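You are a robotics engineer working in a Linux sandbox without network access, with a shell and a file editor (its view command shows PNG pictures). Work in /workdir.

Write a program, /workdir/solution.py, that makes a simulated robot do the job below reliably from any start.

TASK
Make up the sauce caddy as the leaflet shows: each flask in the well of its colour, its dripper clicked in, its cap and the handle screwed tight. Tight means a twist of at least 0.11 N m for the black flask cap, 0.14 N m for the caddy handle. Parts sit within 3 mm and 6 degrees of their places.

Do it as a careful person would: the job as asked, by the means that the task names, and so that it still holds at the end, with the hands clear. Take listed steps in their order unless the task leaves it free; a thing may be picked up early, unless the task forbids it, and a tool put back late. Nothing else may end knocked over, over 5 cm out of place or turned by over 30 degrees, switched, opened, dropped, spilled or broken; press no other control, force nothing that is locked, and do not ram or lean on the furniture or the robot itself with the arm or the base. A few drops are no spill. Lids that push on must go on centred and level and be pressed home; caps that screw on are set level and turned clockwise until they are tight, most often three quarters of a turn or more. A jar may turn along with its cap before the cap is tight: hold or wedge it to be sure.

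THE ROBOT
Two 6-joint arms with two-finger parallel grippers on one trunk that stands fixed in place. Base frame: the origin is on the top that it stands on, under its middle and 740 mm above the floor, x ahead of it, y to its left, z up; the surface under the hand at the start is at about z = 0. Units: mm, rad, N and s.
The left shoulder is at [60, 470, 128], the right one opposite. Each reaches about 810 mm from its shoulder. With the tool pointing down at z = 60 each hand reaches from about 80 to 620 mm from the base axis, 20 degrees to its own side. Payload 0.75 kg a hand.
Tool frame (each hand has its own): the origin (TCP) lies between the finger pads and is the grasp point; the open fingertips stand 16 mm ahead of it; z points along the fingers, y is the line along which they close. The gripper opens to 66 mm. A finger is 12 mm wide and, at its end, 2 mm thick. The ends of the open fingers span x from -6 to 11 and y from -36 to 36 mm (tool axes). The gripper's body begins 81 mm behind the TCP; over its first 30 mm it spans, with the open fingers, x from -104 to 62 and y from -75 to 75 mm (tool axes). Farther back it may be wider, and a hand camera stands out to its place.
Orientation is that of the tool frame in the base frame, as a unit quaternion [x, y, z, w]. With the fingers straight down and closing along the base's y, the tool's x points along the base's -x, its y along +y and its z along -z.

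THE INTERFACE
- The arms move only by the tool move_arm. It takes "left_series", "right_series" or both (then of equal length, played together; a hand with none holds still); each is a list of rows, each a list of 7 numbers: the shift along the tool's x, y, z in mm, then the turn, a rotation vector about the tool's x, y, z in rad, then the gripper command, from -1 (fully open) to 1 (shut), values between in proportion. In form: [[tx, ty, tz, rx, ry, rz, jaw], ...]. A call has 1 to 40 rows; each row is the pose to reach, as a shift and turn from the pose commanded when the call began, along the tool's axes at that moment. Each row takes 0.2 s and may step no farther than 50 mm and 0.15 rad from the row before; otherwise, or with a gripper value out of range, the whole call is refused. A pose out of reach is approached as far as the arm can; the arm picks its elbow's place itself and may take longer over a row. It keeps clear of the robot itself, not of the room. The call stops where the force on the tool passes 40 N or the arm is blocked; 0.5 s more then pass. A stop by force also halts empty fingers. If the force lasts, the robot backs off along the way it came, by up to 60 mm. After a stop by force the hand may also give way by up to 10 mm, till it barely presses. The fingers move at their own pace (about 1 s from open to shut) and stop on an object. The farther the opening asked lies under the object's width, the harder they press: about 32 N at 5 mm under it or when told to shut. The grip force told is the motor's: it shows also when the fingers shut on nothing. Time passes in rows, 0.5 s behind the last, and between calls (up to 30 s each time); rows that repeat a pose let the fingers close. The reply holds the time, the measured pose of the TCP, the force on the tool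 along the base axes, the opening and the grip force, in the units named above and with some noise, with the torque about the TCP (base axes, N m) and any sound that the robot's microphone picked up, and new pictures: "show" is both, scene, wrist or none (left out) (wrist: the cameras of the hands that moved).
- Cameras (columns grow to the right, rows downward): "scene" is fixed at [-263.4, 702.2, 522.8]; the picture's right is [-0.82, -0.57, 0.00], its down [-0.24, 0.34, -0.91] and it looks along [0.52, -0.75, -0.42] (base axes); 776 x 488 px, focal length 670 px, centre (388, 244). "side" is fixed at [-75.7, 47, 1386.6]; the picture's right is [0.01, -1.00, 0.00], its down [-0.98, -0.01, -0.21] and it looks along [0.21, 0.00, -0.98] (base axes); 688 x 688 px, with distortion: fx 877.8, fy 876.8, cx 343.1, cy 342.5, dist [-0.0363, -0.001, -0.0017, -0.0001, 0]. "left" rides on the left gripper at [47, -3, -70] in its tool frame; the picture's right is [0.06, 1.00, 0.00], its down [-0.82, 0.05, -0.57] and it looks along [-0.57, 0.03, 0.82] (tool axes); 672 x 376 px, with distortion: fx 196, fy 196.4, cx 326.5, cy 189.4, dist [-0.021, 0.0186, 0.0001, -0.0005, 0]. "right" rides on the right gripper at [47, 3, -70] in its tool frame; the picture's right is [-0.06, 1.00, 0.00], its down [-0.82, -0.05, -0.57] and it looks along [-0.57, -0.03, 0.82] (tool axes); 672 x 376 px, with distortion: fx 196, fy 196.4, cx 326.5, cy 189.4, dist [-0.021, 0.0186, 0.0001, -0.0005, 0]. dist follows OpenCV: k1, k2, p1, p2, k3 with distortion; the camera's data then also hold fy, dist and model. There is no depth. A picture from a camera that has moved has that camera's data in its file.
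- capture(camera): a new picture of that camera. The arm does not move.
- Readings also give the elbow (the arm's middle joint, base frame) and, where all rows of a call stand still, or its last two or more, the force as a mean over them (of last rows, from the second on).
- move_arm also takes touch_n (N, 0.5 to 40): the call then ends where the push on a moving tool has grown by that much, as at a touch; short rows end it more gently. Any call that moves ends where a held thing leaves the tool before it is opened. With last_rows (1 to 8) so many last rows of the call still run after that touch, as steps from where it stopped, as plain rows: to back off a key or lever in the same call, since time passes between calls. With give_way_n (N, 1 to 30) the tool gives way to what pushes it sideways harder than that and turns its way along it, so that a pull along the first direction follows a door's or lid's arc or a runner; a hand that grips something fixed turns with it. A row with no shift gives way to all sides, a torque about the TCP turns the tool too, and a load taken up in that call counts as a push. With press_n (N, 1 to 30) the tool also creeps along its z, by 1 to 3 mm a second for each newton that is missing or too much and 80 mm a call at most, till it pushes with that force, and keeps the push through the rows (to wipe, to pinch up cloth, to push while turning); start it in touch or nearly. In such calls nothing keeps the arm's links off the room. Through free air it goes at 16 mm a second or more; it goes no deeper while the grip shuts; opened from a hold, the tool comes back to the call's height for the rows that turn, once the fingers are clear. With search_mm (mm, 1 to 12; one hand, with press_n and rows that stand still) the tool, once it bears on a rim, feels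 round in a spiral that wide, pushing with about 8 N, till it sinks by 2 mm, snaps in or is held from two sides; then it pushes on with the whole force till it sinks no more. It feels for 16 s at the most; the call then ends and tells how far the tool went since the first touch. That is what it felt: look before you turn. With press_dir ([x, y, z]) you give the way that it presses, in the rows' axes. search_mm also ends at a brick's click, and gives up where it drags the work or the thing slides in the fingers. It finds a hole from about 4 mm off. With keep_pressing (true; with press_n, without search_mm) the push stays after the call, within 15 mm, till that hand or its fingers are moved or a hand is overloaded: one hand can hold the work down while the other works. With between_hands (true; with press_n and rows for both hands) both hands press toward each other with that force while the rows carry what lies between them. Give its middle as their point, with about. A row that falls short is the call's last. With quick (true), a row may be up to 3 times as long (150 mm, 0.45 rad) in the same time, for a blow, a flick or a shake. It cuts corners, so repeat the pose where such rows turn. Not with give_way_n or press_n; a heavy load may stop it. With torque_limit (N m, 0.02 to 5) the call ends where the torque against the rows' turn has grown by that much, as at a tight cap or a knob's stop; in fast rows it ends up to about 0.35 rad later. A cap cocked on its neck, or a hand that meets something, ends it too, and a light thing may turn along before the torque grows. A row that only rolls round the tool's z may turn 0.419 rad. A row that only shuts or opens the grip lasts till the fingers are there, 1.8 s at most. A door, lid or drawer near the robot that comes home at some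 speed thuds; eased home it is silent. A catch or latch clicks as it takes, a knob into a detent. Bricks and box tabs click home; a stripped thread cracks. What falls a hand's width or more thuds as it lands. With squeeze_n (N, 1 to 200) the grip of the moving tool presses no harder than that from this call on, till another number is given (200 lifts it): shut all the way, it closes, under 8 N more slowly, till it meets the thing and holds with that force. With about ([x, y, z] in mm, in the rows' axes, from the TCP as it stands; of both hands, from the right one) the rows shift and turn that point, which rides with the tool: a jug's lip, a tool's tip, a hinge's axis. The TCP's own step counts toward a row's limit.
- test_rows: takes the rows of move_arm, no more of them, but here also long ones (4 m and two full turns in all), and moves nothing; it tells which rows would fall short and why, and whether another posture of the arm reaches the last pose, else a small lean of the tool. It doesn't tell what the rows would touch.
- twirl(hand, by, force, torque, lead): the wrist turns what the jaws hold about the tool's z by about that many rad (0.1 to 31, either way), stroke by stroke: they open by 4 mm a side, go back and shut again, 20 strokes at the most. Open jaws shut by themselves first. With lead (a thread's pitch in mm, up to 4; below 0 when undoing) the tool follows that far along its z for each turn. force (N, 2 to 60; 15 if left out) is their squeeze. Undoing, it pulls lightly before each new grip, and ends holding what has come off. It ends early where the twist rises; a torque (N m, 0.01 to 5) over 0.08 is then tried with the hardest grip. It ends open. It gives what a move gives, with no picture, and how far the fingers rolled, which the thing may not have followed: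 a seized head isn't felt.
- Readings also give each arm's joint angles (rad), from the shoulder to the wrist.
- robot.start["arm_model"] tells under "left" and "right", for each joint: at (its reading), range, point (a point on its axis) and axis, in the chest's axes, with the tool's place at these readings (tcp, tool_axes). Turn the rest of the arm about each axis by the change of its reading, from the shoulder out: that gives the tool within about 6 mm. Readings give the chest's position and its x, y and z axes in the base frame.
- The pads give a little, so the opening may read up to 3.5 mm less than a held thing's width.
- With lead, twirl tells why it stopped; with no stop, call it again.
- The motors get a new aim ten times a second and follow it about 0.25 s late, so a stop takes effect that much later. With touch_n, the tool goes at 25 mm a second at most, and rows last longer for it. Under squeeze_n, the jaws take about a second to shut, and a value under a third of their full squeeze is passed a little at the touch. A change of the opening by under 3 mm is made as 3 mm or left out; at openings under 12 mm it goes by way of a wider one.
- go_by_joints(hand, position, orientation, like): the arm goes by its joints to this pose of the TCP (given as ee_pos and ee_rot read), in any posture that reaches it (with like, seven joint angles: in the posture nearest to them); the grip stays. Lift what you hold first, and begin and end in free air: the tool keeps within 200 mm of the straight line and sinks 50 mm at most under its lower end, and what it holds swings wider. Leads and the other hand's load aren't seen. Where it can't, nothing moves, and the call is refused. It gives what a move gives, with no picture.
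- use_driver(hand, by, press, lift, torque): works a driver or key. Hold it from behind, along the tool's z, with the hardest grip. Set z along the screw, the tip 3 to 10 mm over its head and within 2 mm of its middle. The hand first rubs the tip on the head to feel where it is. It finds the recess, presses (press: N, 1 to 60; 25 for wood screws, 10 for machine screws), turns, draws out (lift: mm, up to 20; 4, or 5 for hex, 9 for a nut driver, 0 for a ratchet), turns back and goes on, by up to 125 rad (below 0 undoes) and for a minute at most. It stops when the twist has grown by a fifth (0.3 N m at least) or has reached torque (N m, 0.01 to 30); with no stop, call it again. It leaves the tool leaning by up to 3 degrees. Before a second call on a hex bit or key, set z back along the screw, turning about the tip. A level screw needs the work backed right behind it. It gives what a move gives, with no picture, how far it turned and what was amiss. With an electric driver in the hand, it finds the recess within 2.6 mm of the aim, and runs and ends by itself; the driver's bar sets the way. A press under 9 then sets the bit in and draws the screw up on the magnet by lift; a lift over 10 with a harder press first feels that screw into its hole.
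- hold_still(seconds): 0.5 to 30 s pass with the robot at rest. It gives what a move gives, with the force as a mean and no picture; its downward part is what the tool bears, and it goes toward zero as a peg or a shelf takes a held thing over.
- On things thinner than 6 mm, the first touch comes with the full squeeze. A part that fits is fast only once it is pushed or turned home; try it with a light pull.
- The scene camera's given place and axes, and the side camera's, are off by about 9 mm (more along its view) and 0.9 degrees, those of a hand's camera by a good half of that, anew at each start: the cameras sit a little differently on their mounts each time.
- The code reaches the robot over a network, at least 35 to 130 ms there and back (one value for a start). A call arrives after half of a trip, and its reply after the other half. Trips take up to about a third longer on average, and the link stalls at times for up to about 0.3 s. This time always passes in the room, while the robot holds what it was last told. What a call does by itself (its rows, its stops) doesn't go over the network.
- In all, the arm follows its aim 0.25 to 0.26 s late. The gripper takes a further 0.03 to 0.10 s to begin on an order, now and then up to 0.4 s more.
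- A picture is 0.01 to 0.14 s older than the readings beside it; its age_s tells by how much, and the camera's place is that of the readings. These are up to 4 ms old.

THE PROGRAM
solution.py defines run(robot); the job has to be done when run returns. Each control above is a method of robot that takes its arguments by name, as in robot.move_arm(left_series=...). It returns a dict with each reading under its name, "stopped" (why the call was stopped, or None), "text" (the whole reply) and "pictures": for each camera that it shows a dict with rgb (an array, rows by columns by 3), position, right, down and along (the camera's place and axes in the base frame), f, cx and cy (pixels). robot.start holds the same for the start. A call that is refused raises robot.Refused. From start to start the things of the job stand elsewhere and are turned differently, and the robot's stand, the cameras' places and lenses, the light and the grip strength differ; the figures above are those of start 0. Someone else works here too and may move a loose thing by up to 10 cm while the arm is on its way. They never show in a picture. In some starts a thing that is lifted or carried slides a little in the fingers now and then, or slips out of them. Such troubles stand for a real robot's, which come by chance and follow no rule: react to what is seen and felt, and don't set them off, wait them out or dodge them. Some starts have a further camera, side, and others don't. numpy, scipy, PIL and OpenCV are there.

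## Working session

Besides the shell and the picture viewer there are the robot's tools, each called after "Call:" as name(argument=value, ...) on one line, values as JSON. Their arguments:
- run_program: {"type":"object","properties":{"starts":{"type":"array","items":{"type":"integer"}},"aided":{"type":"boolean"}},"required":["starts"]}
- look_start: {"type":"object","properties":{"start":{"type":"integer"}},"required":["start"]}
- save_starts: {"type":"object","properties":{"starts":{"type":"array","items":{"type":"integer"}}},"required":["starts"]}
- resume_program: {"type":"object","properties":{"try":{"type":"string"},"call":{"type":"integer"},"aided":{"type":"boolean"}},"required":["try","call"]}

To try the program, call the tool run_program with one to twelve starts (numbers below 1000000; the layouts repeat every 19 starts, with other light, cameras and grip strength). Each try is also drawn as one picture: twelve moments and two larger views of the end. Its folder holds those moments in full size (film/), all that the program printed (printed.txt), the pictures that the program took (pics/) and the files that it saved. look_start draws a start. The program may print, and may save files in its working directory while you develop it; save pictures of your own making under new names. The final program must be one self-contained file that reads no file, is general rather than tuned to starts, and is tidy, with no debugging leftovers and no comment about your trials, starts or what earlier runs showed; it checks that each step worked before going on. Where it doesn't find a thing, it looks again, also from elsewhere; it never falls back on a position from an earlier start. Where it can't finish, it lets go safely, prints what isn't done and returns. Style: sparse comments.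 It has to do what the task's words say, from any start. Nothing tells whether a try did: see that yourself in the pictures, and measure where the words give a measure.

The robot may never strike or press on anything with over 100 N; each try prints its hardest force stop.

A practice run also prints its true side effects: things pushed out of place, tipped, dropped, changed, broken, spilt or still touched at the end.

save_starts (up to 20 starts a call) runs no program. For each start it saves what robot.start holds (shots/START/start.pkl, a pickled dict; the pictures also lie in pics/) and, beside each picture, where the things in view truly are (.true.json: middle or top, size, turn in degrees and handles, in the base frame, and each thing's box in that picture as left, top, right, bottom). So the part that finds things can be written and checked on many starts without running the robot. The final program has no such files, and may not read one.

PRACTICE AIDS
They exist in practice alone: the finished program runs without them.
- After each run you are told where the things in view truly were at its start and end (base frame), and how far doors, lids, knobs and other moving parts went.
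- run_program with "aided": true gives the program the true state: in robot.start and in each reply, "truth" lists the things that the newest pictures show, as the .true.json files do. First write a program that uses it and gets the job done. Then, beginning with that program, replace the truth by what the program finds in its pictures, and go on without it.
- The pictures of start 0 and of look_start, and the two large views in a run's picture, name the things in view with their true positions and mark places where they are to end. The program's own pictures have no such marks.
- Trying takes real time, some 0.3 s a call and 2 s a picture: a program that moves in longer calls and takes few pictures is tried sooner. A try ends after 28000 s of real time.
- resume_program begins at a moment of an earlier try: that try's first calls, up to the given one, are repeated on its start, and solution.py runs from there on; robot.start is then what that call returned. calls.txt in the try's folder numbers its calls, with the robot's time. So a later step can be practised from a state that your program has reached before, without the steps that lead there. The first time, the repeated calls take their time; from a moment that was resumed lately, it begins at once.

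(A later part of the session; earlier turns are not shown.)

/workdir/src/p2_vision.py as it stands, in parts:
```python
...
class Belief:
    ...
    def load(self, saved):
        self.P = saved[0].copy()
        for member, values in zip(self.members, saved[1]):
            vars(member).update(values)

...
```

```bash
cd /workdir && cat src/p2_vision.py
```

```text
# ---------------------------------------------------------------- seeing

def sample(image, pixels):
    flat = pixels.reshape(-1, 2).astype(np.float32)
    padded = np.vstack([flat, np.zeros((1024 - len(flat) % 1024, 2), np.float32)]).reshape(-1, 1024, 2)
    values = cv2.remap(image, padded, None, cv2.INTER_LINEAR, borderMode=cv2.BORDER_REPLICATE)
    return values.reshape(-1, *image.shape[2:])[:len(flat)].reshape(pixels.shape[:-1] + image.shape[2:])


class Shot:
    """A hand camera's picture, scaled so that the table top is about (1, 1, 1)."""

    def __init__(self, arm, picture):
        self.arm, self.rgb, self.opening = arm, picture['rgb'], arm.opening
        self.focal = np.array([picture['f'], picture.get('fy', picture['f'])])
        self.centre = np.array([picture['cx'], picture['cy']])
        self.lens = picture.get('dist', np.zeros(5))
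        self.q = inverse(inv(arm.stand) @ camera_pose(picture) @ inv(arm.mount))
        self.blurs = {}
        self.cover()

    def image(self, blur=0):
        if blur not in self.blurs:
            image = (self.rgb / self.arm.table_colour).astype(np.float32)
            self.blurs[blur] = cv2.GaussianBlur(image, (0, 0), blur) if blur else image
        return self.blurs[blur]

    def pixels(self, points):
        depth = np.maximum(points[..., 2], 1e-3)
        x, y = np.clip(points[..., 0] / depth, -4, 4), np.clip(points[..., 1] / depth, -4, 4)
        k1, k2, p1, p2, k3 = self.lens
        r = x * x + y * y
        gain = 1 + r * (k1 + r * (k2 + r * k3))
        return np.stack([x * gain + 2 * p1 * x * y + p2 * (r + 2 * x * x),
                         y * gain + p1 * (r + 2 * y * y) + 2 * p2 * x * y], -1) * self.focal + self.centre

    def cover(self):
        """Masks the picture's border and the fingers."""
        mask = np.zeros(self.rgb.shape[:2], np.uint8)
        for side in (-1, 1):
            y = side * self.opening / 2
            corners = [(-15.14, y + side * 3.5, -30), (-0.56, y, 16), (9.38, y, 16), (9.38, y + side * 1.4, 16),
                       (17.4, y + side * 16.6, -22)]
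            u = self.pixels(apply(inv(self.arm.eye()), corners))
            below = u[0] + 3 * (u[0] - u[1])
            outline = np.vstack([below, u, u[-1] + (side * 700, -25), below + (side * 900, 0)])
            cv2.fillPoly(mask, [np.round(outline).astype(np.int32)], 1)
        mask[[0, -1]] = mask[:, [0, -1]] = 1
        self.free = cv2.distanceTransform(1 - mask, cv2.DIST_L2, 3)

    def shows(self, points, margin=3):
        return (points[..., 2] > 15) & (sample(self.free, self.pixels(points)) > margin)


def camera_pose(picture):
    axes = np.array([picture['right'], picture['down'], picture['along']], float).T
    return pose(picture['position'], Rotation.from_matrix(axes).as_matrix())


def hidden(points, blockers, depth=0.):
    """Which points, in camera axes, lie behind one of the (pose, model) blockers."""
    rays, lengths = unit(points), norm(points, axis=1)
    result = np.zeros(len(points), bool)
    for place, model in blockers:
        middle = apply(place, model.middle)
        near = (norm(np.cross(rays, middle), axis=1) < model.size) & (lengths > rays @ middle - model.size) & ~result
        if near.any():
            far = np.minimum(lengths[near], rays[near] @ middle + model.size)
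            along = np.maximum(far[:, None] - np.r_[1.5, 3, 5, np.arange(8, 2 * model.size, 4)], 0)
            inside = distance(model.solids, apply(inv(place), rays[near, None] * along[..., None])) < -depth
            result[near] = inside.any(1)
    return result


class Edges:
    """The edge points of a model that a shot should show when the model is at this place."""

    def __init__(self, shot, model, place, blockers, spacing):
        eye = inv(place)[:3, 3]
        rows = model.edges(eye)
        u = shot.pixels(apply(place, rows[:, :3]))
        along = shot.pixels(apply(place, rows[:, :3] + FINE * rows[:, 3:6])) - u
        walked = np.cumsum(np.minimum(norm(along, axis=1), spacing)) // spacing
        keep = np.diff(walked, prepend=0) > 0
        seen = apply(place, rows[keep, :3])
        shown = shot.shows(seen) if model.solids else (u[keep] > 3).all(1)
        shown[shown] = ~hidden(seen[shown], blockers)
        self.in_view = shown.mean() if len(shown) else 0.
        shown[shown] = ~hidden(seen[shown], [(place, model)], 0.7)
        keep[keep] = shown
        rows, self.u, self.along = rows[keep], u[keep], unit(along[keep])
        self.points, self.weights, self.thin = rows[:, :3], rows[:, 9:12], rows[:, 12] > 0
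        self.rows = rows
        motion = np.stack([shot.pixels(apply(place, self.points + .01 * d)) - self.u for d in (X, Y, Z)], 1) / .01
        normal = self.along[:, ::-1] * (-1, 1)
        self.normal = normal * np.sign(np.einsum('ni,nij,nj->n', rows[:, 6:9], motion, normal))[:, None]
        slope = np.einsum('nij,nj->ni', motion, self.normal)
        self.jacobian = np.hstack([slope, np.cross(self.points, slope)])
        self.scatter = rows[:, 13] * np.hypot(1, 0.5 * norm(slope, axis=1))

    def contrast(self, shot, places, scale):
        """How well the picture fits each of many nearby places, at a coarse scale."""
        pick = np.flatnonzero(~self.thin)
        pick = pick[::1 + len(pick) // 70]
        u, image, reach = shot.pixels(apply(places, self.points[pick])), shot.image(scale / 2), scale * self.normal[pick]
        step = ((sample(image, u + reach) - sample(image, u - reach)) * self.weights[pick]).sum(-1)
        return np.tanh(step / 0.3).mean(-1)

    def search(self, shot, reach):
        """Offset in pixels to the best edge along each normal, and whether there is one."""
        s = np.arange(-reach - 2.5, reach + 2.6, .5)
        line = self.u[:, None] + self.normal[:, None] * s[:, None]
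        profile = sum(sample(shot.image(), line + self.along[:, None] * a) for a in (-1, 0, 1)) / 3
        f = (profile * self.weights[:, None]).sum(-1)
        response = np.where(self.thin[:, None], f[:, 4:-4] - (f[:, :-8] + f[:, 8:]) / 2,
                            (f[:, 6:-2] + f[:, 5:-3] - f[:, 3:-5] - f[:, 2:-6]) / 2)
        a, b, c, s = response[:, :-2], response[:, 1:-1], response[:, 2:], s[5:-5]
        strength = np.where((b >= a) & (b >= c) & (b > 0.03), np.sqrt(abs(b)), 0) * np.exp(-.5 * (s / reach) ** 2)
        best = np.arange(len(f)), strength.argmax(1)
        a, b, c = a[best], b[best], c[best]
        return s[best[1]] + np.clip(.25 * (a - c) / np.minimum(a - 2 * b + c, -1e-6), -.5, .5), strength[best] > 0


class Match:
    """Fits a model to a shot, from a place in camera axes with the given covariance."""

    def __init__(self, shot, model, place, covariance, blockers):
        self.step, self.share, self.count, self.surprise = np.zeros(6), 0., 0, 0.
        edges = Edges(shot, model, place, blockers, 3)
        self.in_view = edges.in_view
        if len(edges.u) < 10:
            return
        covariance = covariance + np.diag([.15] * 3 + [.001] * 3) ** 2
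        spread = np.sqrt(((edges.jacobian @ covariance) * edges.jacobian).sum(1).mean())
        if spread > 1.2 and not edges.thin.all():
            self.step = self.roam(shot, edges, place, covariance, spread)
        for reach in (5, 3, 2, 2) if spread > 0.7 else (3, 2):
            edges = Edges(shot, model, place @ nudge(self.step), blockers, 2.5)
            self.in_view, self.count = edges.in_view, len(edges.u)
            if self.count < 10:
                return
            offset, found = edges.search(shot, reach)
            self.solve(edges, offset, found, covariance, reach)
        self.edges, self.offset = edges, offset
        self.surprise = self.step @ np.linalg.solve(covariance, self.step)

    @staticmethod
    def roam(shot, edges, place, covariance, spread):
        random, root = np.random.default_rng(0), np.linalg.cholesky(covariance)
        best, width = np.zeros((1, 6)), 1.5
        while True:
            count = int(np.clip(300 * spread * width, 400, 3000))
            draws = np.vstack([best, best[random.integers(len(best), size=count)] + width * random.normal(size=(count, 6))])
            steps = draws @ root.T
            scale = float(np.clip(round(spread * width / 4), 2, 6))
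            score = edges.contrast(shot, place @ pose(steps[:, :3], rot(steps[:, 3:])), scale)
            best = draws[np.argsort(0.003 * (draws ** 2).sum(1) - score)[:12]]
            width *= 0.35
            if spread * width < 0.8:
                return root @ best[0]

    def solve(self, edges, offset, found, covariance, reach):
        # A common inward or outward bias of each kind of edge is estimated along and dropped.
        _, kind = np.unique(edges.weights @ (1, 3, 7) + edges.thin, return_inverse=True)
        J = np.hstack([edges.jacobian, np.eye(kind.max() + 1)[kind]])
        prior = np.diag(np.r_[np.ones(6), np.bincount(kind) / np.bincount(kind, edges.scatter)]) ** 2
        prior[:6, :6] = inv(covariance)
        target, residual = offset + edges.jacobian @ self.step, offset
        noise = edges.scatter ** 2 * max(1, len(J) / 40)
        for limit in np.geomspace(2. * reach, .4 * reach, 6):
            weight = found * np.clip(1 - (residual / np.maximum(limit, 3.3 * edges.scatter)) ** 2, 0, 1) ** 2 / noise
            normal = J.T @ (J * weight[:, None]) + prior
            solution = np.linalg.solve(normal, J.T @ (weight * target))
            residual = target - J @ solution
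        self.step, self.share = solution[:6], (found & (abs(residual) < np.minimum(2.3 * edges.scatter, 1.3))).mean()
        total = inv(inv(normal)[:6, :6])
        self.information, self.pull = total - prior[:6, :6], total @ self.step
        self.residual, self.found = residual, found


class Belief:
    """The joint covariance of all arms and things."""

    def __init__(self):
        self.P, self.members = np.zeros((0, 0)), []

    def enrol(self, member, sigma):
        member.slot = slice(len(self.P), len(self.P) + len(sigma))
        self.P = np.pad(self.P, (0, len(sigma)))
        self.P[member.slot, member.slot] = np.diag(sigma) ** 2
        self.members.append(member)

    def save(self):
        return self.P.copy(), [dict(vars(member)) for member in self.members]

    def load(self, saved):
        self.P = saved[0].copy()
        for member, values in zip(self.members, saved[1]):
            vars(member).update(values)

    def fade(self, slot, keep, covariance):
        self.P[slot] *= keep
        self.P[:, slot] *= keep
        self.P[slot, slot] += covariance

    def fuse(self, H, match):
        floor = np.diag([.08] * 3 + [.0008] * 3) ** 2
        gain = self.P @ H.T @ inv(np.eye(6) + match.information @ (H @ self.P @ H.T + floor))
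        change = gain @ match.pull
        self.P -= gain @ match.information @ H @ self.P
        self.P = (self.P + self.P.T) / 2
        for member in self.members:
            member.correct(change[member.slot])


def level(shift, turn, tip=0.0005, rise=0.05):
    return np.array([shift, shift, rise, tip, tip, turn])


class Thing:
    """A part, placed on the table (no parent), in a hand or on another part."""

    def __init__(self, belief, name, model):
        self.belief, self.name, self.model = belief, name, model
        self.parent, self.local, self.share = None, None, 0.
        belief.enrol(self, np.zeros(6))

    def put(self, local, sigma, parent=None):
        self.parent, self.local = parent, local
        self.belief.fade(self.slot, 0, 0)
        self.loosen(sigma)

    def held(self):
        return isinstance(self.parent, Arm)

    def covariance(self, sigma):
        """A held thing turns about the grasp point, any other about its own origin."""
        axes = inv(twists(self.local if self.held() else pose(R=self.local[:3, :3])))
        return axes @ np.diag(sigma) ** 2 @ axes.T

    def loosen(self, sigma):
        """Allows for a move of about sigma, in the parent's axes."""
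        self.belief.fade(self.slot, 1, self.covariance(sigma))

    def hand_to(self, parent, sigma):
        self.put(inv(parent.place()) @ self.place() if parent else self.place(), sigma, parent)

    def correct(self, change):
        if self.local is not None:
            self.local = self.local @ nudge(change)

    def place(self):
        return self.parent.place() @ self.local if self.parent else self.local

    def jacobian(self):
        J = self.parent.jacobian() if self.parent else np.zeros((6, len(self.belief.P)))
        J[:, self.slot] = twists(self.place())
        return J

    def root(self):
        return self.parent.root() if isinstance(self.parent, Thing) else self

    def rides_on(self, other):
        return self is other or self.parent is other or isinstance(self.parent, Thing) and self.parent.rides_on(other)
```

```bash
cd /workdir && cat src/p3_arm.py src/p4_cell.py
```

```text
# ---------------------------------------------------------------- the arms

OFFSET, DRIFT, SAG, STAND, STRETCH, MOUNT = (slice(*s) for s in ((0, 6), (6, 12), (12, 18), (18, 24), (24, 26), (26, 32)))
DRIFT_SIGMA = np.array([.001, .001, .001, .002, .002, .002])
ARM_SIGMA = np.r_[.012, .012, .012, .04, .015, .04, DRIFT_SIGMA, 0, .0012, .0012, .003, .003, 0,
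                  [1.5] * 3, [.006] * 3, 1.5, 1.5, [5.5] * 3, [.007] * 3]
DROOP = 0.0027
FRICTION = np.array([.0045, .010, .007, .002, .003, .005])
GIVE = np.array([.0037, .0037, .0037, .018, .018, .018])
OPEN = 66.


class Arm:
    """Joint values are always as the robot reads them; poses are true ones."""

    def __init__(self, robot, belief, name):
        self.robot, self.belief, self.name = robot, belief, name
        self.side = 1 if name == 'left' else -1
        self.stand = pose((60, 470 * self.side, 128))
        self.error = np.zeros(len(ARM_SIGMA))
        belief.enrol(self, ARM_SIGMA)
        self.mount = inv(self.read_pose(robot.start)) @ camera_pose(robot.start['pictures'][name])
        self.table_colour = np.array([150., 140., 110.])
        self.jaw, self.load, self.slack, self.aimed = -1., 0., np.zeros(6), None
        self.read(robot.start)
        self.q_seen = self.q

    def read_pose(self, reply):
        return pose(reply[self.name + '_ee_pos'], Rotation.from_quat(reply[self.name + '_ee_rot']).as_matrix())

    def read(self, reply):
        self.reply, self.opening = reply, reply[self.name + '_width']
        self.q = inverse(inv(self.stand) @ self.read_pose(reply))
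        return reply

    def correct(self, change):
        self.error = self.error + change

    def bend(self, q):
        return self.error[OFFSET] + self.error[DRIFT] + self.error[SAG] * gravity(q, self.load)

    def base(self):
        return self.stand @ nudge(self.error[STAND])

    def place(self, q=None):
        q = self.q if q is None else q
        return self.base() @ forward(q + self.bend(q), self.error[STRETCH])[0]

    def solve(self, T):
        q = inverse(inv(self.base()) @ T, self.error[STRETCH], LEAST_FOLD)
        return q - self.bend(q)

    def reaches(self, T):
        q = self.solve(T)
        near = norm((self.place(q) - T)[..., :3, 3], axis=-1) < 1
        return near & (q > LOW).all(-1) & (q < HIGH).all(-1)

    def eye(self):
        return self.mount @ nudge(self.error[MOUNT])

    def jacobian(self, camera=False):
        base = self.base()
        T, axes, points = forward(self.q + self.bend(self.q), self.error[STRETCH])
        axes, points = axes @ base[:3, :3].T, apply(base, points)
        joints = np.vstack([np.cross(points, axes).T, axes.T])
        links = np.vstack([unit(points[2:4] - points[1:3]).T, np.zeros((3, 2))])
        J = np.zeros((6, len(self.belief.P)))
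        J[:, self.slot] = np.hstack([joints, joints, joints * gravity(self.q, self.load), twists(base), links,
                                     twists(base @ T @ self.eye()) * camera])
        return J

    def stand_as_in(self, shot):
        """The part of the arm's error that changes with posture fades with the way gone."""
        keep = np.exp(-norm(shot.q - self.q_seen) / 0.6)
        self.q = self.q_seen = shot.q
        self.error[DRIFT] *= keep
        slot = slice(self.slot.start + DRIFT.start, self.slot.start + DRIFT.stop)
        self.belief.fade(slot, keep, (1 - keep ** 2) * np.diag(DRIFT_SIGMA) ** 2)

    def shoot(self):
        return Shot(self, self.robot.capture(camera=self.name)['pictures'][self.name])

    def aim(self, q, slack):
        """The pose to command so that the soft joints come to rest at q."""
        q = q - DROOP * gravity(q, self.load) + FRICTION * slack
        q[..., 2] = np.maximum(q[..., 2], BEND + .03)
        return forward(q)[0]

    def send(self, steps, **options):
        rows = [[*map(float, T[:3, 3]), *map(float, rotvec(T[:3, :3])), float(self.jaw)] for T in steps]
        return self.read(self.robot.move_arm(**{self.name + '_series': rows}, **options))

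    def follow(self, path, touching=False, **options):
        """Runs through joint values, one row each; returns why it stopped early, if it did.

        In free air each move starts from the readings, after a touch from the last aim.
        """
        for first in range(0, len(path), 40):
            last = self.q if self.aimed is None else self.aimed
            start, aims = inv(self.aim(last, self.slack)), []
            for q in path[first:first + 40]:
                self.slack = np.clip(self.slack + (q - last) / 0.001, -1, 1)
                last = q
                aims.append(start @ self.aim(q, self.slack))
            stopped = self.send(aims, **options)['stopped']
            self.aimed = last if touching and not stopped else None
            if stopped:
                return stopped

    def pace(self, stations, speed):
        """Cuts a dense joint path into rows of at most speed mm, easing in and out."""
        T = forward(stations)[0]
        turn = rotvec(T[:-1, :3, :3].swapaxes(1, 2) @ T[1:, :3, :3])
        cost = np.max([norm(np.diff(T[:, :3, 3], axis=0), axis=1) / speed, norm(turn, axis=1) / 0.10,
                       abs(np.diff(stations, axis=0)).max(1) / 0.14], 0)
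        gone = np.r_[0, np.cumsum(cost + 1e-9)]
        ramp = np.ones(int(np.ceil(gone[-1])))
        if gone[-1] > 1:
            ramp = np.r_[.35, ramp, .35, .12]
        marks = np.cumsum(ramp) / ramp.sum() * gone[-1]
        return np.stack([np.interp(marks, gone, stations[:, j]) for j in range(6)], 1)

    def joint_line(self, *ends):
        return np.vstack([np.linspace(a, b, 2 + int(abs(b - a).max() / .03)) for a, b in zip(ends, ends[1:])])

    def tool_line(self, start, goal):
        share = np.linspace(0, 1, 3 + int(norm(goal[:3, 3] - start[:3, 3]) / 6))[:, None]
        turn = rotvec(start[:3, :3].T @ goal[:3, :3])
        return self.solve(pose(start[:3, 3] + share * (goal[:3, 3] - start[:3, 3]), start[:3, :3] @ rot(share * turn)))

    def upward(self, start, tip, height):
        """Joint values that lift a point of the tool straight up, leaning the tool where the arm is too short."""
        foot, shoulder = apply(start, tip), self.base()[:3, 3]
        tilts = rot(np.linspace(0, .8, 161)[:, None] * unit(np.cross(foot - shoulder, Z)))
        lifted = pose(foot + np.linspace(0, height, 3 + int(height / 6))[:, None, None] * Z, tilts) @ pose(-foot) @ start
        span = norm(apply(lifted, (0, 0, -HAND)) - shoulder, axis=-1)
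        longest = max(span[0, 0], (UPPER + FORE + self.error[STRETCH].sum()) * np.cos(LEAST_FOLD / 2))
        return self.solve(lifted[np.arange(len(span)), np.maximum(span, longest).argmin(1)])

    def slide(self, goal, speed=25, **options):
        return self.follow(self.pace(self.tool_line(self.place(), goal), speed), **options)

    def settle(self, goal, tip=(0, 0, 0), tolerance=1., tries=4):
        """Corrects until the given point of the tool is where the goal has it."""
        for _ in range(tries):
            now = self.place()
            miss = (apply(goal, tip) - apply(now, tip)) * (1, 1, .5)
            if norm(miss) < tolerance and norm(rotvec(goal[:3, :3] @ now[:3, :3].T)) < .015 * tolerance:
                return
            self.slide(goal)

    def push(self, q, tip, force):
        """Aims beyond q so that the springy joints push with this force at a point of the tool."""
        T, axes, points = forward(q)
        beyond = q + GIVE * (np.cross(axes, apply(T, tip) - points) @ force) / 1000
        line = self.joint_line(self.q if self.aimed is None else self.aimed, beyond)
        return self.follow(self.pace(line, 5), touching=True)

    def grip(self, opening, **options):
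        self.jaw = float(np.clip(1 - 2 * opening / OPEN, -1, 1))
        self.send([np.eye(4)], **options)


# ---------------------------------------------------------------- the work place

def hand_points(opening):
    """Points on the fingers and the gripper's body, each with the gap it should keep."""
    rows = []
    for d in (0, 5, 11, 18, 26, 35, 46, 58, 72, 86):
        for x in np.linspace(-0.6 - .32 * d, 9.4 + .21 * d, 2 + (d > 15)):
            for y in (opening / 2 + .08 * d, opening / 2 + 1.4 + min(.4 * d, 8 + .3 * d)):
                rows += [(x, side * y, 16 - d, 1.5 + d / 25) for side in (-1, 1)]
    for x in np.linspace(-104, 62, 9):
        for y in np.linspace(-75, 75, 8):
            rows += [(x, y, z, 5) for z in (-81, -110, -150) if z == -81 or x in (-104, 62) or abs(y) == 75]
    return np.array(rows + [(47, y, -70, 14) for y in (-12, 12)])


def skin(model):
    rows = [np.c_[perimeter(*size)[0][::14, :2] + (x, y)] for x, y, _, _, *size in model.solids]
    return np.array([(*p, z, 3) for ring, solid in zip(rows, model.solids) for p in ring
                     for z in np.linspace(solid[2], solid[3], 2 + int((solid[3] - solid[2]) / 20))])


FIXTURES = Model([(0, 0, 0, 110, 54, 54, 54), (-12, 0, 0, 900, 42, 36, 36),
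                  (40, 470, 0, 60, 125, 105, 90), (40, -470, 0, 60, 125, 105, 90),
                  (60, 470, 0, 200, 70, 70, 70), (60, -470, 0, 200, 70, 70, 70)])
SURVEY = [(230, 40, -80, 0), (260, 170, -90, 0), (350, 200, 0, 0), (400, 330, -20, 15), (260, 340, -90, 0),
          (220, 200, 0, 0), (60, 230, 0, 0)]
SURVEY_HEIGHT = 290
SEEN = 0.5
LOOSE = [level(1.5, .03), level(6, .12)]
IN_HAND = [np.array([1.5, .3, 2, .01, .05, .02]), np.array([5, .5, 10, .03, .2, .06])]


class Cell:
    """Knows where things are, looks at them, and moves the arms clear of them."""

    def __init__(self, robot):
        self.robot, self.belief = robot, Belief()
        self.arms = [Arm(robot, self.belief, name) for name in ('left', 'right')]
        self.things, self.active = [], None
        self.leaflet = self.thing('leaflet', LEAFLET)
        self.caddy, self.holder = self.thing('caddy', CADDY), self.thing('holder', HOLDER)
        self.flasks = {colour: self.thing(colour + ' flask', FLASK) for colour in WELLS}
        self.drippers = [self.thing('dripper', DRIPPER) for _ in WELLS]
        self.caps = [self.thing('cap', CAP) for _ in WELLS]
        self.handle = self.thing('handle', HANDLE)

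    def thing(self, name, model):
        self.things.append(Thing(self.belief, name, model))
        return self.things[-1]

    def known(self, *but):
        return [thing for thing in self.things if thing.local is not None and thing not in but]

    def match(self, shot, thing):
        arm = shot.arm
        arm.stand_as_in(shot)
        view, place = inv(arm.place() @ arm.eye()), thing.place()
        H = inv(twists(place)) @ (thing.jacobian() - arm.jacobian(camera=True))
        blockers = [(view @ other.place(), other.model) for other in self.known(thing)]
        return Match(shot, thing.model, view @ place, H @ self.belief.P @ H.T, blockers), H

    def measure(self, shot, things):
        """Updates things from a shot; returns the share of their edges that it shows in place."""
        found = expected = 0
        for thing in things:
            match, H = self.match(shot, thing)
            thing.share = match.share * (match.surprise < 24)
            thing.match = match
            if thing.share >= SEEN:
                self.belief.fuse(H, match)
            found, expected = found + thing.share * match.count, expected + match.count
        return found / max(expected, 1)

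    def track(self, shot, thing, slacks=()):
        """Measures a thing with all that it is part of; a move by a slack is believed if that fits clearly better."""
        root = thing.root()
        group = sorted((other for other in self.known() if other.rides_on(root)),
                       key=lambda other: (other is not root, other.rides_on(thing)))
        shot.arm.stand_as_in(shot)
        before = self.belief.save()
        best, after = self.measure(shot, group), self.belief.save()
        allowed = None
        for slack in slacks:
            if best < 0.7:
                self.belief.load(before)
                root.loosen(slack)
                share = self.measure(shot, group)
                if share > max(best + 0.13, SEEN):
                    best, after = share, self.belief.save()
                    allowed = slack
        self.belief.load(after)
        self.note(group, best, allowed)
        return best

    def note(self, thing, best, allowed):
        pass

    def look(self, arm, *things):
        """Takes a picture and measures the things in it; returns those that it does not show."""
        shot = arm.shoot()
        if not any(thing.rides_on(self.caddy) for thing in things):
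            self.track(shot, self.caddy)
        return [thing for thing in things
                if self.track(shot, thing, IN_HAND if thing.held() else LOOSE) < SEEN or thing.share < .8 * SEEN]

    def fit_fingers(self, arm, shots):
        """Finds the camera's place on the hand from the fingers in the mean of the shots."""
        fingers = Thing(self.belief, 'fingers', finger_model(shots[0].opening))
        fingers.put(np.eye(4), np.zeros(6), arm)
        mean = copy.copy(shots[-1])
        mean.rgb, mean.blurs = np.mean([shot.rgb for shot in shots], 0), {}
        match, H = self.match(mean, fingers)
        if match.share < 0.5:
            raise Trouble('the fingers of the %s hand are not where they should be' % arm.name)
        self.belief.fuse(H, match)
        for shot in shots:
            shot.cover()

    def room(self, arm, q, opening, ignore=(), carried=None):
        """The least gap, beyond the gaps to be kept, of the hand, the forearm and what is carried."""
        marks = hand_points(opening)
        if carried is not None:
            model, hold = carried
            marks = np.vstack([marks, np.c_[apply(hold, skin(model)[:, :3]), skin(model)[:, 3]]])
        T, _, joints = forward(q + arm.bend(q), arm.error[STRETCH])
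        share = np.linspace(0, 1, 8)[:, None]
        forearm = joints[:, 2:3] * (1 - share) + joints[:, 3:4] * share
        points = apply(arm.base(), np.concatenate([apply(T, marks[:, :3]), forearm], 1))
        keep = np.r_[marks[:, 3], [45] * 8]
        gap = np.minimum(points[..., 2] + 1, 200) - keep
        other = self.arms[arm is self.arms[0]]
        obstacles = [(thing.place(), thing.model) for thing in self.known(*ignore) if not thing.rides_on(arm)]
        for place, model in obstacles + [(np.eye(4), FIXTURES), (other.place(), OTHER_HAND)]:
            near = norm(points - apply(place, model.middle), axis=-1) < model.size + 60
            if near.any():
                apart = distance(model.solids, apply(inv(place), points[near])) - np.broadcast_to(keep, near.shape)[near]
                gap[near] = np.minimum(gap[near], apart)
        return gap.min(1)

    def route(self, arm, goal):
        """A dense joint path to the joint values of the goal that keeps well clear."""
        held = [thing for thing in self.known() if thing.parent is arm]
        carried = (held[0].model, held[0].local) if held else None
        tip = held[0].local[:3, 3] if held else 16 * Z
        ends = [arm.q, goal]
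        room = self.room(arm, np.array(ends), arm.opening, carried=carried)
        random = np.random.default_rng(1)
        best = (-np.inf, None)
        for attempt, height in enumerate([0, 70, 120, 170, 200, 240, 290] + [180, 260] * 12):
            legs = []
            for q in ends:
                T = arm.place(q)
                legs.append(arm.upward(T, tip, max(0, height - apply(T, tip)[2])))
            via = [legs[0][-1], legs[1][-1]]
            if attempt > 6:
                via.insert(1, (via[0] + via[1]) / 2 + random.normal(size=6) * (.2, .25, .2, .1, .2, .8))
            path = np.vstack([legs[0], arm.joint_line(*via), legs[1][::-1]])
            if abs(np.diff(path, axis=0)).max() > .3 or (path < LOW - .08).any() or (path > HIGH + .05).any():
                continue
            tool = arm.place(path)
            if held and held[0].model is FLASK and lean(tool @ held[0].local).max() > .6:
                continue
            away = norm(tool[:, None, :3, 3] - tool[[0, -1], :3, 3], axis=-1)
            wanted = np.minimum(np.minimum(room - 1.5, 2) + .25 * np.maximum(away - 10, 0), 18).min(1)
            spare = (self.room(arm, path, arm.opening, carried=carried) - wanted).min()
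            if spare >= 0:
                return path
            best = max(best, (spare, path), key=lambda option: option[0])
        if best[0] < -12:
            raise Trouble('no free way for the %s arm' % arm.name)
        return best[1]

    def travel(self, arm, goal, speed=36, alone=True):
        if alone and self.active not in (arm, None):
            self.park(self.active)
        self.active = arm
        stopped = arm.follow(arm.pace(self.route(arm, arm.solve(goal)), speed))
        if stopped:
            raise Trouble('the %s arm was stopped: %s' % (arm.name, stopped))

    def park(self, arm):
        self.active = None
        self.travel(arm, pose((270, 440 * arm.side, 310), downward(0)), 42)
        self.active = None

    def sweep(self, arm, views=SURVEY):
        shots = []
        for x, y, yaw, tilt in views:
            self.travel(arm, pose((x, y * arm.side, SURVEY_HEIGHT), downward(*np.radians([yaw * arm.side, tilt]))), 42)
            shots.append(arm.shoot())
        return shots
```

```bash
cd /workdir && cat src/p6_hands.py exp/dev.py exp/e7.py
```

```text
# ---------------------------------------------------------------- handling

def above(T, height):
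    return pose(Z * height) @ T


def tip_grip(height, tilt, back=0.):
    """The tool in a standing part's frame, with the fingertips at this height on its axis."""
    return pose((0, 0, height), downward(0, np.radians(tilt))) @ pose((back - 4, 0, -16))


def rod_grip(along, tilt, turn):
    """The tool across the rod of a handle whose x axis points down."""
    return pose((5, 0, along), spin(1, np.radians(tilt) + np.pi / 2) @ spin(2, turn)) @ pose((-4, 0, -16))


def turns(count):
    return pose(R=spin(2, np.arange(count) * 2 * np.pi / count))


class Way:
    """How a kind of part is handled. Pairs are for taking and for leaving it; heights are over its seat."""

    def __init__(self, grips, count, width, spread, lifts, foot, mouth, probe, mass=0.):
        self.grips, self.turns, self.width, self.spread, self.lifts = grips, turns(count), width, spread, lifts
        self.foot, self.mouth, self.probe, self.mass = np.array([0, 0, foot]), mouth, probe, mass


TILTS = (0, 10, 20, 30, 40)
WAYS = {
    FLASK: Way([(tip_grip(66, tilt, 2), (tilt - 10) / 4) for tilt in TILTS[1:]],
               4, 41.5, (66, 53), (72, 50), foot=0, mouth=32, probe=7, mass=.15),
    DRIPPER: Way([(tip_grip(3 + tilt / 12, tilt), tilt / 3) for tilt in TILTS],
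                 24, 10.5, (32, 28), (36, 22), foot=-8, mouth=8, probe=6.5),
    CAP: Way([(tip_grip(10, tilt, 3), tilt / 3) for tilt in TILTS],
             24, 27.5, (56, 44), (45, 35), foot=0, mouth=17, probe=7),
    HANDLE: Way([(rod_grip(along, tilt, turn), abs(tilt) / 4 + abs(along - 75) / 30) for along in (75, 35, 110)
                 for tilt in (0, -20, 20, -35, 35) for turn in (0, np.pi)],
                24, 8.5, (36, 46), (50, 12), foot=0, mouth=10, probe=5),
}
KNOB_GRIP, CAP_GRIP = pose((0, 0, 158.5), downward(0)), tip_grip(6, 0, 4)


class Hands(Cell):
    """Takes things up and brings them where they belong."""

    def station(self, arm, tools, lift, opening, ignore, carried=None):
        """The cost of working at each of these tool poses, infinite where the arm cannot."""
        cost = np.full(len(tools), np.inf)
        able = arm.reaches(above(tools, -4)) & arm.reaches(above(tools, lift))
        if able.any():
            q = arm.solve(np.concatenate([above(tools[able], height) for height in (0, lift / 2, lift)]))
            room = self.room(arm, q, opening, ignore, carried).reshape(3, -1).min(0)
            q = q[-able.sum():]
            posture = 0.4 * abs(q[:, 5]) + abs(q[:, 3]) + 8 * np.maximum(0, .7 - q[:, 2]) + 8 * np.maximum(0, .6 - q[:, 4])
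            cost[able] = np.where(room > 0, posture + 0.5 * np.maximum(0, 10 - room), np.inf)
        return cost

    def ends(self, arm, thing, place, grip, end):
        """The best turn, and its cost, for taking (end 0) or leaving (end 1) a thing at a place."""
        way = WAYS[thing.model]
        cost = self.station(arm, place @ way.turns @ grip, way.lifts[end], way.spread[end], [thing])
        return way.turns[cost.argmin()], cost.min()

    def plan(self, thing, goal):
        """The cheapest (cost, arm, grip) that takes the thing from its place to the goal."""
        best = (np.inf, None, None)
        for grip, cost in WAYS[thing.model].grips:
            for arm in self.arms:
                if cost < best[0]:
                    turn, taking = self.ends(arm, thing, thing.place(), grip, 0)
                    total = cost + taking + (self.ends(arm, thing, goal, grip, 1)[1] if taking < np.inf else 0)
                    if total < best[0]:
                        best = (total, arm, turn @ grip)
        return best

    def need(self, arm, thing, *others):
        """Looks at a thing that must be in its place, and searches for it if it is not."""
        if thing in self.look(arm, thing, *others) and self.look(arm, thing):
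            self.find_again(thing)
            raise Trouble('the %s was not where it had been' % thing.name)

    def check_hold(self, arm, thing):
        if arm.opening < 4:
            arm.load = 0.
            thing.hand_to(None, np.zeros(6))
            self.find_again(thing)
            raise Trouble('the %s slipped out of the hand' % thing.name)

    def take(self, arm, thing, grip):
        way, planned = WAYS[thing.model], thing.place()
        arm.grip(way.spread[0])
        self.travel(arm, above(planned @ grip, way.lifts[0]))
        thing.root().loosen(level(.5, .005))
        self.need(arm, thing)
        if norm(apply(thing.place(), thing.model.middle) - apply(planned, thing.model.middle)) > 6:
            raise Trouble('the %s has been moved' % thing.name)
        arm.slide(above(thing.place() @ grip, 12), 18)
        self.look(arm, thing)
        arm.slide(thing.place() @ grip, 6)
        arm.settle(thing.place() @ grip, (4, 0, 16), 1.3)
        arm.grip(0)
        if abs(arm.opening - way.width) > 4:
            arm.grip(way.spread[0])
            arm.slide(above(arm.place(), way.lifts[0]))
            raise Trouble('the fingers did not close on the %s' % thing.name)
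        self.attach(arm, thing)
        self.look(arm, thing)
        arm.load = way.mass
        arm.slide(above(arm.place(), way.lifts[0]), 12)
        self.check_hold(arm, thing)
        self.look(arm, thing)

    @staticmethod
    def attach(arm, thing):
        """The closing fingers centre the thing between them."""
        thing.hand_to(arm, [.7, .4, .7, .005, .008, .012])
        origin, axis = thing.local[:3, 3], thing.local[:3, 2]
        thing.local[1, 3] -= (origin - axis * (origin @ axis))[1]

    def mate(self, arm, thing, base, seat):
        """Brings the held thing over its seat on the base and lowers it until it has gone in."""
        way = WAYS[thing.model]
        turn, cost = self.ends(arm, thing, base.place() @ seat, inv(thing.local), 1)
        if cost == np.inf:
            raise Trouble('the %s cannot be brought to its place in this grip' % thing.name)

        def goal(height, aside=(0, 0)):
            return pose((*aside, height)) @ base.place() @ seat @ turn @ inv(thing.local)

        def height():
            return (thing.place() - base.place() @ seat)[2, 3]

        self.travel(arm, goal(way.lifts[1]))
        for attempt in range(14):
            self.check_hold(arm, thing)
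            self.caddy.loosen(level(.3, .003))
            base.loosen(level(.3, .003))
            self.need(arm, base, thing)
            if attempt == 0:
                arm.slide(goal(way.mouth + 7), 10)
                self.look(arm, base, thing)
            aside = spin(2, 2.4 * attempt)[:2, 0] * .3 * max(0, attempt - 2) ** .7
            arm.settle(goal(way.mouth + 3.5, aside), apply(thing.local, way.foot), .7, 5)
            before = (thing.place() - base.place() @ seat)[:3, 3]
            arm.slide(goal(way.mouth - way.probe, aside), 4, touching=True)
            self.say('mate', thing.name, attempt, before - way.mouth * Z, (thing.place() - base.place() @ seat)[:3, 3] - way.mouth * Z, arm.reply[arm.name + '_force'])
            if height() < way.mouth - way.probe + 3:
                return goal
            arm.slide(above(arm.place(), way.mouth + 6 - height()), 6)
        raise Trouble('the %s does not go into its place' % thing.name)

    def say(self, *words):
        pass

    def release(self, arm, thing, base, seat):
        way = WAYS[thing.model]
        local = inv(base.place() @ seat) @ thing.place()
        arm.grip(way.spread[1])
        arm.load = 0.
        thing.put(seat @ pose(R=spin(2, heading(local))), level(.5, .02, .002, .5), base)
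        arm.follow(arm.pace(arm.upward(arm.place(), 16 * Z, way.lifts[0]), 18))

    def press(self, arm, tip, forces, sound=None):
        """Pushes straight down with growing force; whether the sound was heard."""
        q, start, side = arm.q, apply(arm.place(), tip), np.zeros(3)
        heard = False
        for force in forces:
            stopped = arm.push(q, tip, side - force * Z)
            side -= .3 * (apply(arm.place(), tip) - start) * (1, 1, 0)
            heard = sound is not None and sound in arm.reply['text']
            self.say('press', force, apply(arm.place(), tip) - start, arm.reply[arm.name + '_force'], heard, stopped)
            if heard or stopped:
                break
        arm.push(q, tip, np.zeros(3))
        return heard
import pickle, time, sys, traceback
np.set_printoptions(precision=2,suppress=True,linewidth=200)
class Logged:
    def __init__(s,robot):
        s.r=robot;s.start=robot.start;s.Refused=robot.Refused;s.log=[('start',{},robot.start)];s.truth={};s.note(robot.start)
    def note(s,o):
        if o.get('truth'): s.last_truth=o['truth']
    def __getattr__(s,name):
        def call(**k):
            o=getattr(s.r,name)(**k);s.log.append((name,k,o));s.note(o);return o
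        return call
    def save(s): pickle.dump(s.log,open('log.pkl','wb'))
def truth_pose(t):
    return pose([*t['centre'][:2],0],spin(2,np.radians(t['yaw'])))
def from_truth(c,truth):
    caps=iter(c.caps);dr=iter(c.drippers)
    for t in truth:
        n=t['name'];T=truth_pose(t)
        if n=='sauce caddy': c.caddy.put(T,level(.4,.006))
        elif 'sauce flask' in n: c.flasks[n.split()[0]].put(T,level(.5,.01))
        elif 'cap' in n: next(caps).put(T,level(.5,.001))
        elif n=='dripper holder':
            c.holder.put(T,level(.5,.006))
            for x,d in zip(SOCKETS,c.drippers): d.put(pose((x,0,30)),level(.3,.001),c.holder)
        elif n=='leaflet': c.leaflet.put(T@pose((0,-96,0),spin(0,-.47)),level(1,.01))
        elif n=='caddy handle':
            R=spin(2,np.radians(t['yaw']))@spin(0,np.radians(t['tilt']));c.handle.put(pose(t['centre'],R)@pose((0,0,-86.5)),level(1,.02,.01,.5))
def show(o,h,tag=''):
    extra=[l for l in o['text'].split('\n') if not l.startswith(('left_','right_','chest','t:','left joints','right joints'))]
    print(tag,'t',o['t'],'F',o[h+'_force'],'T',o[h+'_torque'],'w',o[h+'_width'],o[h+'_grasp_force'],'|',o['stopped'],'|',' '.join(extra))
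def dump(c,name):
    ids=c.arms+c.things
    d=dict(P=c.belief.P[:c.things[-1].slot.stop,:c.things[-1].slot.stop],active=c.active and c.arms.index(c.active),calls=len(c.robot.log)-1,
           arms=[{k:getattr(a,k) for k in ('error','table_colour','jaw','load','slack','q_seen','mount')} for a in c.arms],
           things=[(t.parent and ids.index(t.parent),t.local) for t in c.things])
    pickle.dump(d,open(name+'.ck','wb'));print('CHECKPOINT',name,'call',d['calls'],'t',c.arms[0].reply['t'],c.arms[1].reply['t'])
def restore(robot,path,cls=None):
    import os
    d=pickle.load(open('/workdir/runs/'+path+'.ck','rb'))
    st=pickle.load(open('/workdir/shots/0/start.pkl','rb'));now=robot.start;r=Logged(robot);r.start=st;c=(cls or Cell)(r);ids=c.arms+c.things
    now=r.hold_still(seconds=.5)
    c.belief.P=d['P'];c.active=None if d['active'] is None else c.arms[d['active']]
    for a,v in zip(c.arms,d['arms']): a.__dict__.update(v);a.read(now)
    for t,(p,l) in zip(c.things,d['things']): t.parent=None if p is None else ids[p];t.local=l
    return c
def aided_survey(c):
    from_truth(c,c.robot.start['truth']);c.park(c.arms[1])
    for arm in c.arms:
        shots=c.sweep(arm);arm.table_colour=np.median(np.vstack([s.rgb[s.free>5][::50] for s in shots]),0);q=arm.q
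        c.fit_fingers(arm,shots)
        for s in shots:
            c.measure(s,[c.caddy]+list(c.flasks.values())+c.caps)
        arm.q=q
def overlay(c,s,name,things=None):
    im=cv2.resize(s.rgb[:,:,::-1],None,fx=3,fy=3,interpolation=cv2.INTER_CUBIC);arm=s.arm;view=inv(arm.place(s.q)@arm.eye())
    for t in things or c.known():
        E=Edges(s,t.model,view@t.place(),[(view@o.place(),o.model) for o in c.known(t)],4)
        for u in E.u: cv2.circle(im,tuple(np.round(u*3+1).astype(int)),1,(255,255,0),-1)
    e=cv2.resize((s.free>0).astype(np.uint8),None,fx=3,fy=3);im[cv2.morphologyEx(e,cv2.MORPH_GRADIENT,np.ones((2,2)))>0]=(255,0,255)
    cv2.imwrite(name+'.png',im)
def up(T,z): return pose(Z*z)@T
def off(arm,goal,tip=(0,0,0)):
    return np.r_[apply(arm.place(),tip)-apply(goal,tip),57.3*rotvec(arm.place()[:3,:3]@goal[:3,:3].T)]
def best_spin(c,arm,T,grip,spins,rise,opening,ignore):
    S=T@pose(R=spin(2,spins))@grip;ok=arm.reaches(S)&arm.reaches(up(S,rise))
    room=c.room(arm,arm.solve(S),opening,ignore);cost=np.where(ok,-np.minimum(room,8)+abs(arm.solve(S)[:,5]),1e3)
    i=cost.argmin();print('  spin',i,cost[i],room[i]);return pose(R=spin(2,spins[i]))

def tr(r,name):
    return [(t['centre'],t.get('tilt'),t['yaw']) for t in r.last_truth if name in t['name']]
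class Talk:
    loud=False
    def say(s,*w): print(*w)
    def note(s,group,best,a):
        g=[t for t in group if t.match.count>=10]
        if g and s.loud: print('     %d %.2f%s'%(len(s.robot.log)-1,best,'' if a is None else ' SLACK %.1f'%a[0]),' | '.join('%s n%d %.2f su%.0f %s'%(t.name[:6],t.match.count,t.match.share,t.match.surprise,np.round(t.match.step[:3],1)) for t in g))
class Dev(Talk,Hands):
    def find_again(s,t): print('FIND AGAIN',t.name)
def run(robot):
    r=Logged(robot);c=Dev(r)
    try:
        aided_survey(c);c.loud=True
        for col,f in c.flasks.items():
            seat=pose((*WELLS[col],8));cost,arm,grip=c.plan(f,c.caddy.place()@seat);c.take(arm,f,grip)
            goal=c.mate(arm,f,c.caddy,seat);arm.slide(goal(-2),8,touching=True);print('down',(f.place()-c.caddy.place())[2,3]);c.release(arm,f,c.caddy,seat);c.caddy.loosen(level(.5,.005));print(c.look(arm,f),f.local[:3,3])
        dump(c,'flasks')
        for (col,f),d in zip(c.flasks.items(),c.drippers):
            seat=pose((0,0,FLASK_TOP));cost,arm,grip=c.plan(d,f.place()@seat);print(col,arm.name,180-np.degrees(lean(grip)));c.take(arm,d,grip)
            goal=c.mate(arm,d,f,seat);print('SNAP',c.press(arm,d.local[:3,3],(6,12,18,24,30),'snap'));c.release(arm,d,f,seat);f.loosen(level(.5,.02));print(c.look(arm,d),tr(r,'white'))
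        dump(c,'drippers')
        for k,((col,f),d) in enumerate(zip(c.flasks.items(),c.caps)):
            seat=pose((0,0,CAP_SEAT));cost,arm,grip=c.plan(d,f.place()@seat);h=arm.name;print(col,arm.name,180-np.degrees(lean(grip)));c.take(arm,d,grip)
            goal=c.mate(arm,d,f,seat);arm.slide(goal(2),4,touching=True);z=(d.place()-f.place())[2,3];print('rest',z);show(arm.reply,h);c.release(arm,d,f,pose((0,0,z)));d.loosen(level(.5,.001,.03,2));print(c.look(arm,d),d.local[:3,3],tr(r,'cap'))
            opts=[(c.ends(a,d,d.place(),CAP_GRIP,1),a) for a in c.arms];(turn,cost),arm=min(opts,key=lambda o:o[0][1]);h=arm.name;print(h,cost)
            G=lambda:f.place()@pose((0,0,z))@pose(R=spin(2,heading(d.local)))@turn@CAP_GRIP
            arm.grip(48);c.travel(arm,above(G(),35));c.look(arm,d);arm.slide(G(),10);c.look(arm,d);arm.settle(G(),(0,0,0),.8);print(off(arm,G()));dump(c,'cap%d'%k)
            for j in range(2):
                z0=arm.place()[2,3];o=arm.read(r.twirl(hand=h,by=14,force=[15,15,10,20][k],torque=[.16,.2,.25,.3][k],lead=[3,2,3,4][k]));print(o['text'].split('left_ee_pos')[0]);show(o,h,'twirl');print(arm.place()[2,3]-z0,off(arm,G()),arm.q[5])
                s=arm.shoot();print(tr(r,'cap'),tr(r,'sauce caddy'))
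            arm.aimed=None;arm.grip(48);arm.follow(arm.pace(arm.upward(arm.place(),16*Z,45),18));d.loosen(level(.5,.001,.03,3));c.caddy.loosen(level(2,.03));print(c.look(arm,d),d.local[:3,3])
        s=arm.shoot();overlay(c,s,'a1');dump(c,'caps')
    except Exception: traceback.print_exc(file=sys.stdout)
    finally: r.save()
```

```bash
cd /workdir && cat replay.py && ls runs/018_start0 && ls runs/018_start0/pics | wc -l && grep -n "dripper" runs/018_start0/printed.txt | head -30
```

```text
import sys,pickle,os
run_dir=os.path.abspath('runs/'+sys.argv[1]);want=[int(a) for a in sys.argv[2:]]
exec(open('solution.py').read())
L=pickle.load(open(run_dir+'/log.pkl','rb'))
class Fake:
    Refused=KeyError
    def __init__(s): s.start=L[0][2];s.i=0
    def __getattr__(s,name):
        def call(**k):
            s.i+=1;assert L[s.i][0]==name,(s.i,name,L[s.i][0]);return L[s.i][2]
        return call
os.makedirs('/tmp/rp',exist_ok=True);os.chdir('/tmp/rp');Logged.save=lambda s:None
old=Cell.look;ims=[]
def look(c,arm,*things):
    i=len(c.robot.log)
    if i in want: overlay(c,Shot(arm,L[i][2]['pictures'][arm.name]),'o%d'%i)
    out=old(c,arm,*things)
    if i>=max(want): sys.stdout=sys.__stdout__;print('done');os._exit(0)
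    return out
Cell.look=look
sys.stdout=open('/tmp/rp/out.txt','w')
run(Fake())
calls.txt
film
film.png
flasks.ck
log.pkl
pics
printed.txt
solution.py
144
71:mate dripper 0 [-0.45  0.09  2.49] [-0.37 -0.43 -5.67] [0.2, -0.4, 2.8]
87:mate dripper 0 [-0.84  0.33  2.45] [-0.44 -2.08  1.14] [-0.7, 0.2, 5.7]
90:mate dripper 1 [ 0.13 -0.22  3.89] [ 2.41 -3.94  0.92] [0.7, -0.9, 9.7]
93:mate dripper 2 [-0.29 -1.24  3.22] [ 0.51 -3.75  1.17] [-1.4, 0.3, 8.6]
96:mate dripper 3 [ 2.89 -0.24  6.27] [ 2.13 -1.55  1.27] [0.8, -0.7, 10.6]
99:mate dripper 4 [-0.48 -0.29  2.96] [-0.67 -3.9   0.93] [-0.5, -2.2, 9.5]
102:mate dripper 5 [-0.44 -0.28  3.53] [ 3.26 -2.73  1.25] [-1.0, 0.5, 6.5]
105:mate dripper 6 [-0.07  1.01  3.73] [ 0.97 -2.44  1.01] [1.3, -2.4, 10.1]
108:mate dripper 7 [ 0.34 -1.32  4.31] [ 2.53 -2.42  1.07] [0.5, -0.9, 8.4]
111:mate dripper 8 [1.09 0.64 4.38] [ 3.43 -1.99  1.11] [1.8, -1.6, 10.1]
114:mate dripper 9 [-1.02 -0.31  4.14] [ 1.23 -1.72  0.88] [0.2, -1.3, 10.0]
117:mate dripper 10 [ 0.32 -1.5   3.97] [ 2.46 -3.62  0.83] [0.4, -2.8, 9.6]
120:mate dripper 11 [0.28 1.89 3.07] [1.62 1.18 0.84] [-0.7, 0.9, 6.9]
123:mate dripper 12 [-2.17 -1.55  4.28] [-1.81 -3.62  0.59] [0.3, -1.4, 9.8]
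126:mate dripper 13 [1.32 0.03 3.89] [ 4.15 -3.    0.86] [1.6, -1.2, 9.9]
132:<run_path>.Trouble: the dripper does not go into its place
```

```bash
cd /workdir && python - <<'E'
import pickle,cv2,numpy as np
L=pickle.load(open('runs/018_start0/log.pkl','rb'))
idx=[i for i,(n,k,o) in enumerate(L) if n=='capture']
print(idx)
E
sed -n 55,90p runs/018_start0/printed.txt | cut -c1-230
```

```text
[3, 5, 7, 9, 11, 13, 15, 18, 20, 22, 24, 26, 28, 30, 34, 36, 39, 41, 43, 45, 55, 58, 60, 67, 69, 71, 73, 83, 86, 88, 91, 93, 95, 97, 104, 107, 109, 112, 114, 116, 118, 128, 131, 133, 136, 138, 140, 142, 155, 158, 160, 163, 165, 167, 169, 177, 183, 191, 199, 205, 213, 221, 229, 237, 245, 250, 255, 263]
     118 0.86 caddy n372 0.92 su2 [ 0.2 -0.  -0.1] | red fl n13 0.85 su0 [-0.1 -0.  -0. ] | green  n213 0.75 su2 [ 0.2 -0.2  0.2]
     118 0.73 brown  n316 0.73 su0 [ 0.1 -0.  -0. ]
mate brown flask 0 [-0.28 -1.19  4.5 ] [-0.56  0.3  -5.87] [0.4, -1.1, 0.0]
down 9.419506672595412
     128 0.80 caddy n392 0.83 su1 [-0.  -0.2 -0.1] | red fl n51 0.71 su1 [-0.1 -0.1  0.1] | yellow n118 0.82 su1 [-0.  -0.1  0.3] | green  n211 0.76 su3 [ 0.1 -0.3  0.3] | brown  n171 0.80 su1 [-0.4 -0.5  0.2]
[] [ 37.44 -37.33   8.12]
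CHECKPOINT flasks call 128 t 175.2 58.3
red left 20.0
     131 0.78 holder n312 0.75 su4 [ 1.9 -0.4 -0.1] | drippe n20 1.00 su0 [-0.   0.1 -0.1] | drippe n15 0.87 su0 [0.  0.2 0.1] | drippe n11 1.00 su0 [0.  0.1 0.1] | drippe n44 0.80 su1 [-0.4 -0.  -0. ]
     133 0.91 holder n322 0.89 su2 [ 0.4 -0.1  0.2] | drippe n26 0.96 su0 [-0.  -0.1 -0.1] | drippe n19 1.00 su0 [ 0. -0.  0.] | drippe n16 1.00 su0 [-0.  0. -0.] | drippe n39 0.97 su0 [-0.   0.1 -0. ]
     136 1.00 drippe n22 1.00 su1 [-0.2 -0.  -0.7]
     138 0.95 drippe n22 0.95 su1 [-0.1  0.1  0.3]
     140 0.81 caddy n180 0.86 su1 [-0.  -0.5 -0.3] | yellow n54 0.83 su1 [ 0.1  0.  -0. ] | green  n124 0.81 su12 [ 0.1  0.7 -0.1] | brown  n215 0.73 su2 [0.3 0.  0.4] | red fl n167 0.83 su2 [ 0.4 -0.2  0.1]
     140 0.82 drippe n22 0.82 su0 [-0.1  0.   0.2]
     142 0.79 caddy n178 0.87 su3 [-0.2 -0.2 -0.3] | yellow n56 0.82 su1 [ 0.1  0.1 -0.1] | green  n124 0.79 su8 [0.1 0.5 0.1] | brown  n219 0.71 su1 [0.2 0.1 0.1] | red fl n172 0.81 su0 [ 0.1 -0.1  0.1]
     142 0.82 drippe n22 0.82 su0 [-0.1  0.   0.2]
mate dripper 0 [-0.45  0.09  2.49] [-0.37 -0.43 -5.67] [0.2, -0.4, 2.8]
press 6 [-0.26  0.79 -1.29] [0.3, -1.8, 7.7] False None
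press 12 [-0.46  1.15 -1.58] [1.8, -2.8, 13.2] False None
press 18 [-0.91  1.85 -2.48] [1.1, -1.1, 16.4] True None
SNAP True
     155 0.78 caddy n202 0.83 su2 [ 0.3 -0.4  0. ] | red fl n136 0.82 su0 [-0.  -0.2  0. ] | yellow n85 0.84 su0 [ 0.1 -0.   0.1] | green  n86 0.73 su2 [0.1 0.3 0.1] | brown  n167 0.69 su0 [ 0.  -0.1  0.1] | drippe n44 0.82 su1 [-
[] [([316.0, 91.0, 136.0], 0, -70.0), ([294.0, -161.0, 34.0], 0, -92.0), ([293.0, -203.0, 34.0], 0, -92.0), ([292.0, -245.0, 34.0], 0, -92.0)]
yellow left 30.0
     158 0.92 holder n218 0.90 su1 [ 0.3 -0.4  0.3] | drippe n25 0.96 su1 [-0.3  0.3 -0.1] | drippe n38 0.97 su1 [-0.3  0.1  0.1]
     160 0.80 holder n243 0.79 su3 [ 0.2 -0.1 -0.5] | drippe n12 0.92 su1 [0.1 0.  0.3] | drippe n37 0.78 su3 [-0.3  0.1 -0.2]
     163 1.00 drippe n17 1.00 su12 [1.5 0.8 1.8]
     165 0.73 drippe n15 0.73 su1 [0.1 0.  0.2]
     167 0.66 caddy n73 1.00 su0 [-0.5 -0.1 -0.2] | brown  n81 0.38 su1 [ 0.2 -0.1 -0.2] | yellow n208 0.65 su1 [-0.1  0.3  0.5]
     167 0.87 drippe n15 0.87 su0 [ 0.  -0.   0.1]
     169 0.71 caddy n85 0.98 su1 [ 0.   0.2 -0. ] | brown  n104 0.46 su1 [ 0.1 -0.1  0.1] | yellow n224 0.72 su2 [ 0.1 -0.   0.3]
     169 1.00 drippe n15 1.00 su0 [ 0.   0.1 -0. ]
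mate dripper 0 [-0.84  0.33  2.45] [-0.44 -2.08  1.14] [-0.7, 0.2, 5.7]
     177 0.70 caddy n82 0.99 su0 [-0.  -0.1 -0.1] | brown  n102 0.48 su1 [ 0.1 -0.1  0.1] | yellow n227 0.70 su1 [-0.   0.1  0.3]
     177 0.93 drippe n15 0.93 su0 [ 0.   0.1 -0. ]
mate dripper 1 [ 0.13 -0.22  3.89] [ 2.41 -3.94  0.92] [0.7, -0.9, 9.7]
```

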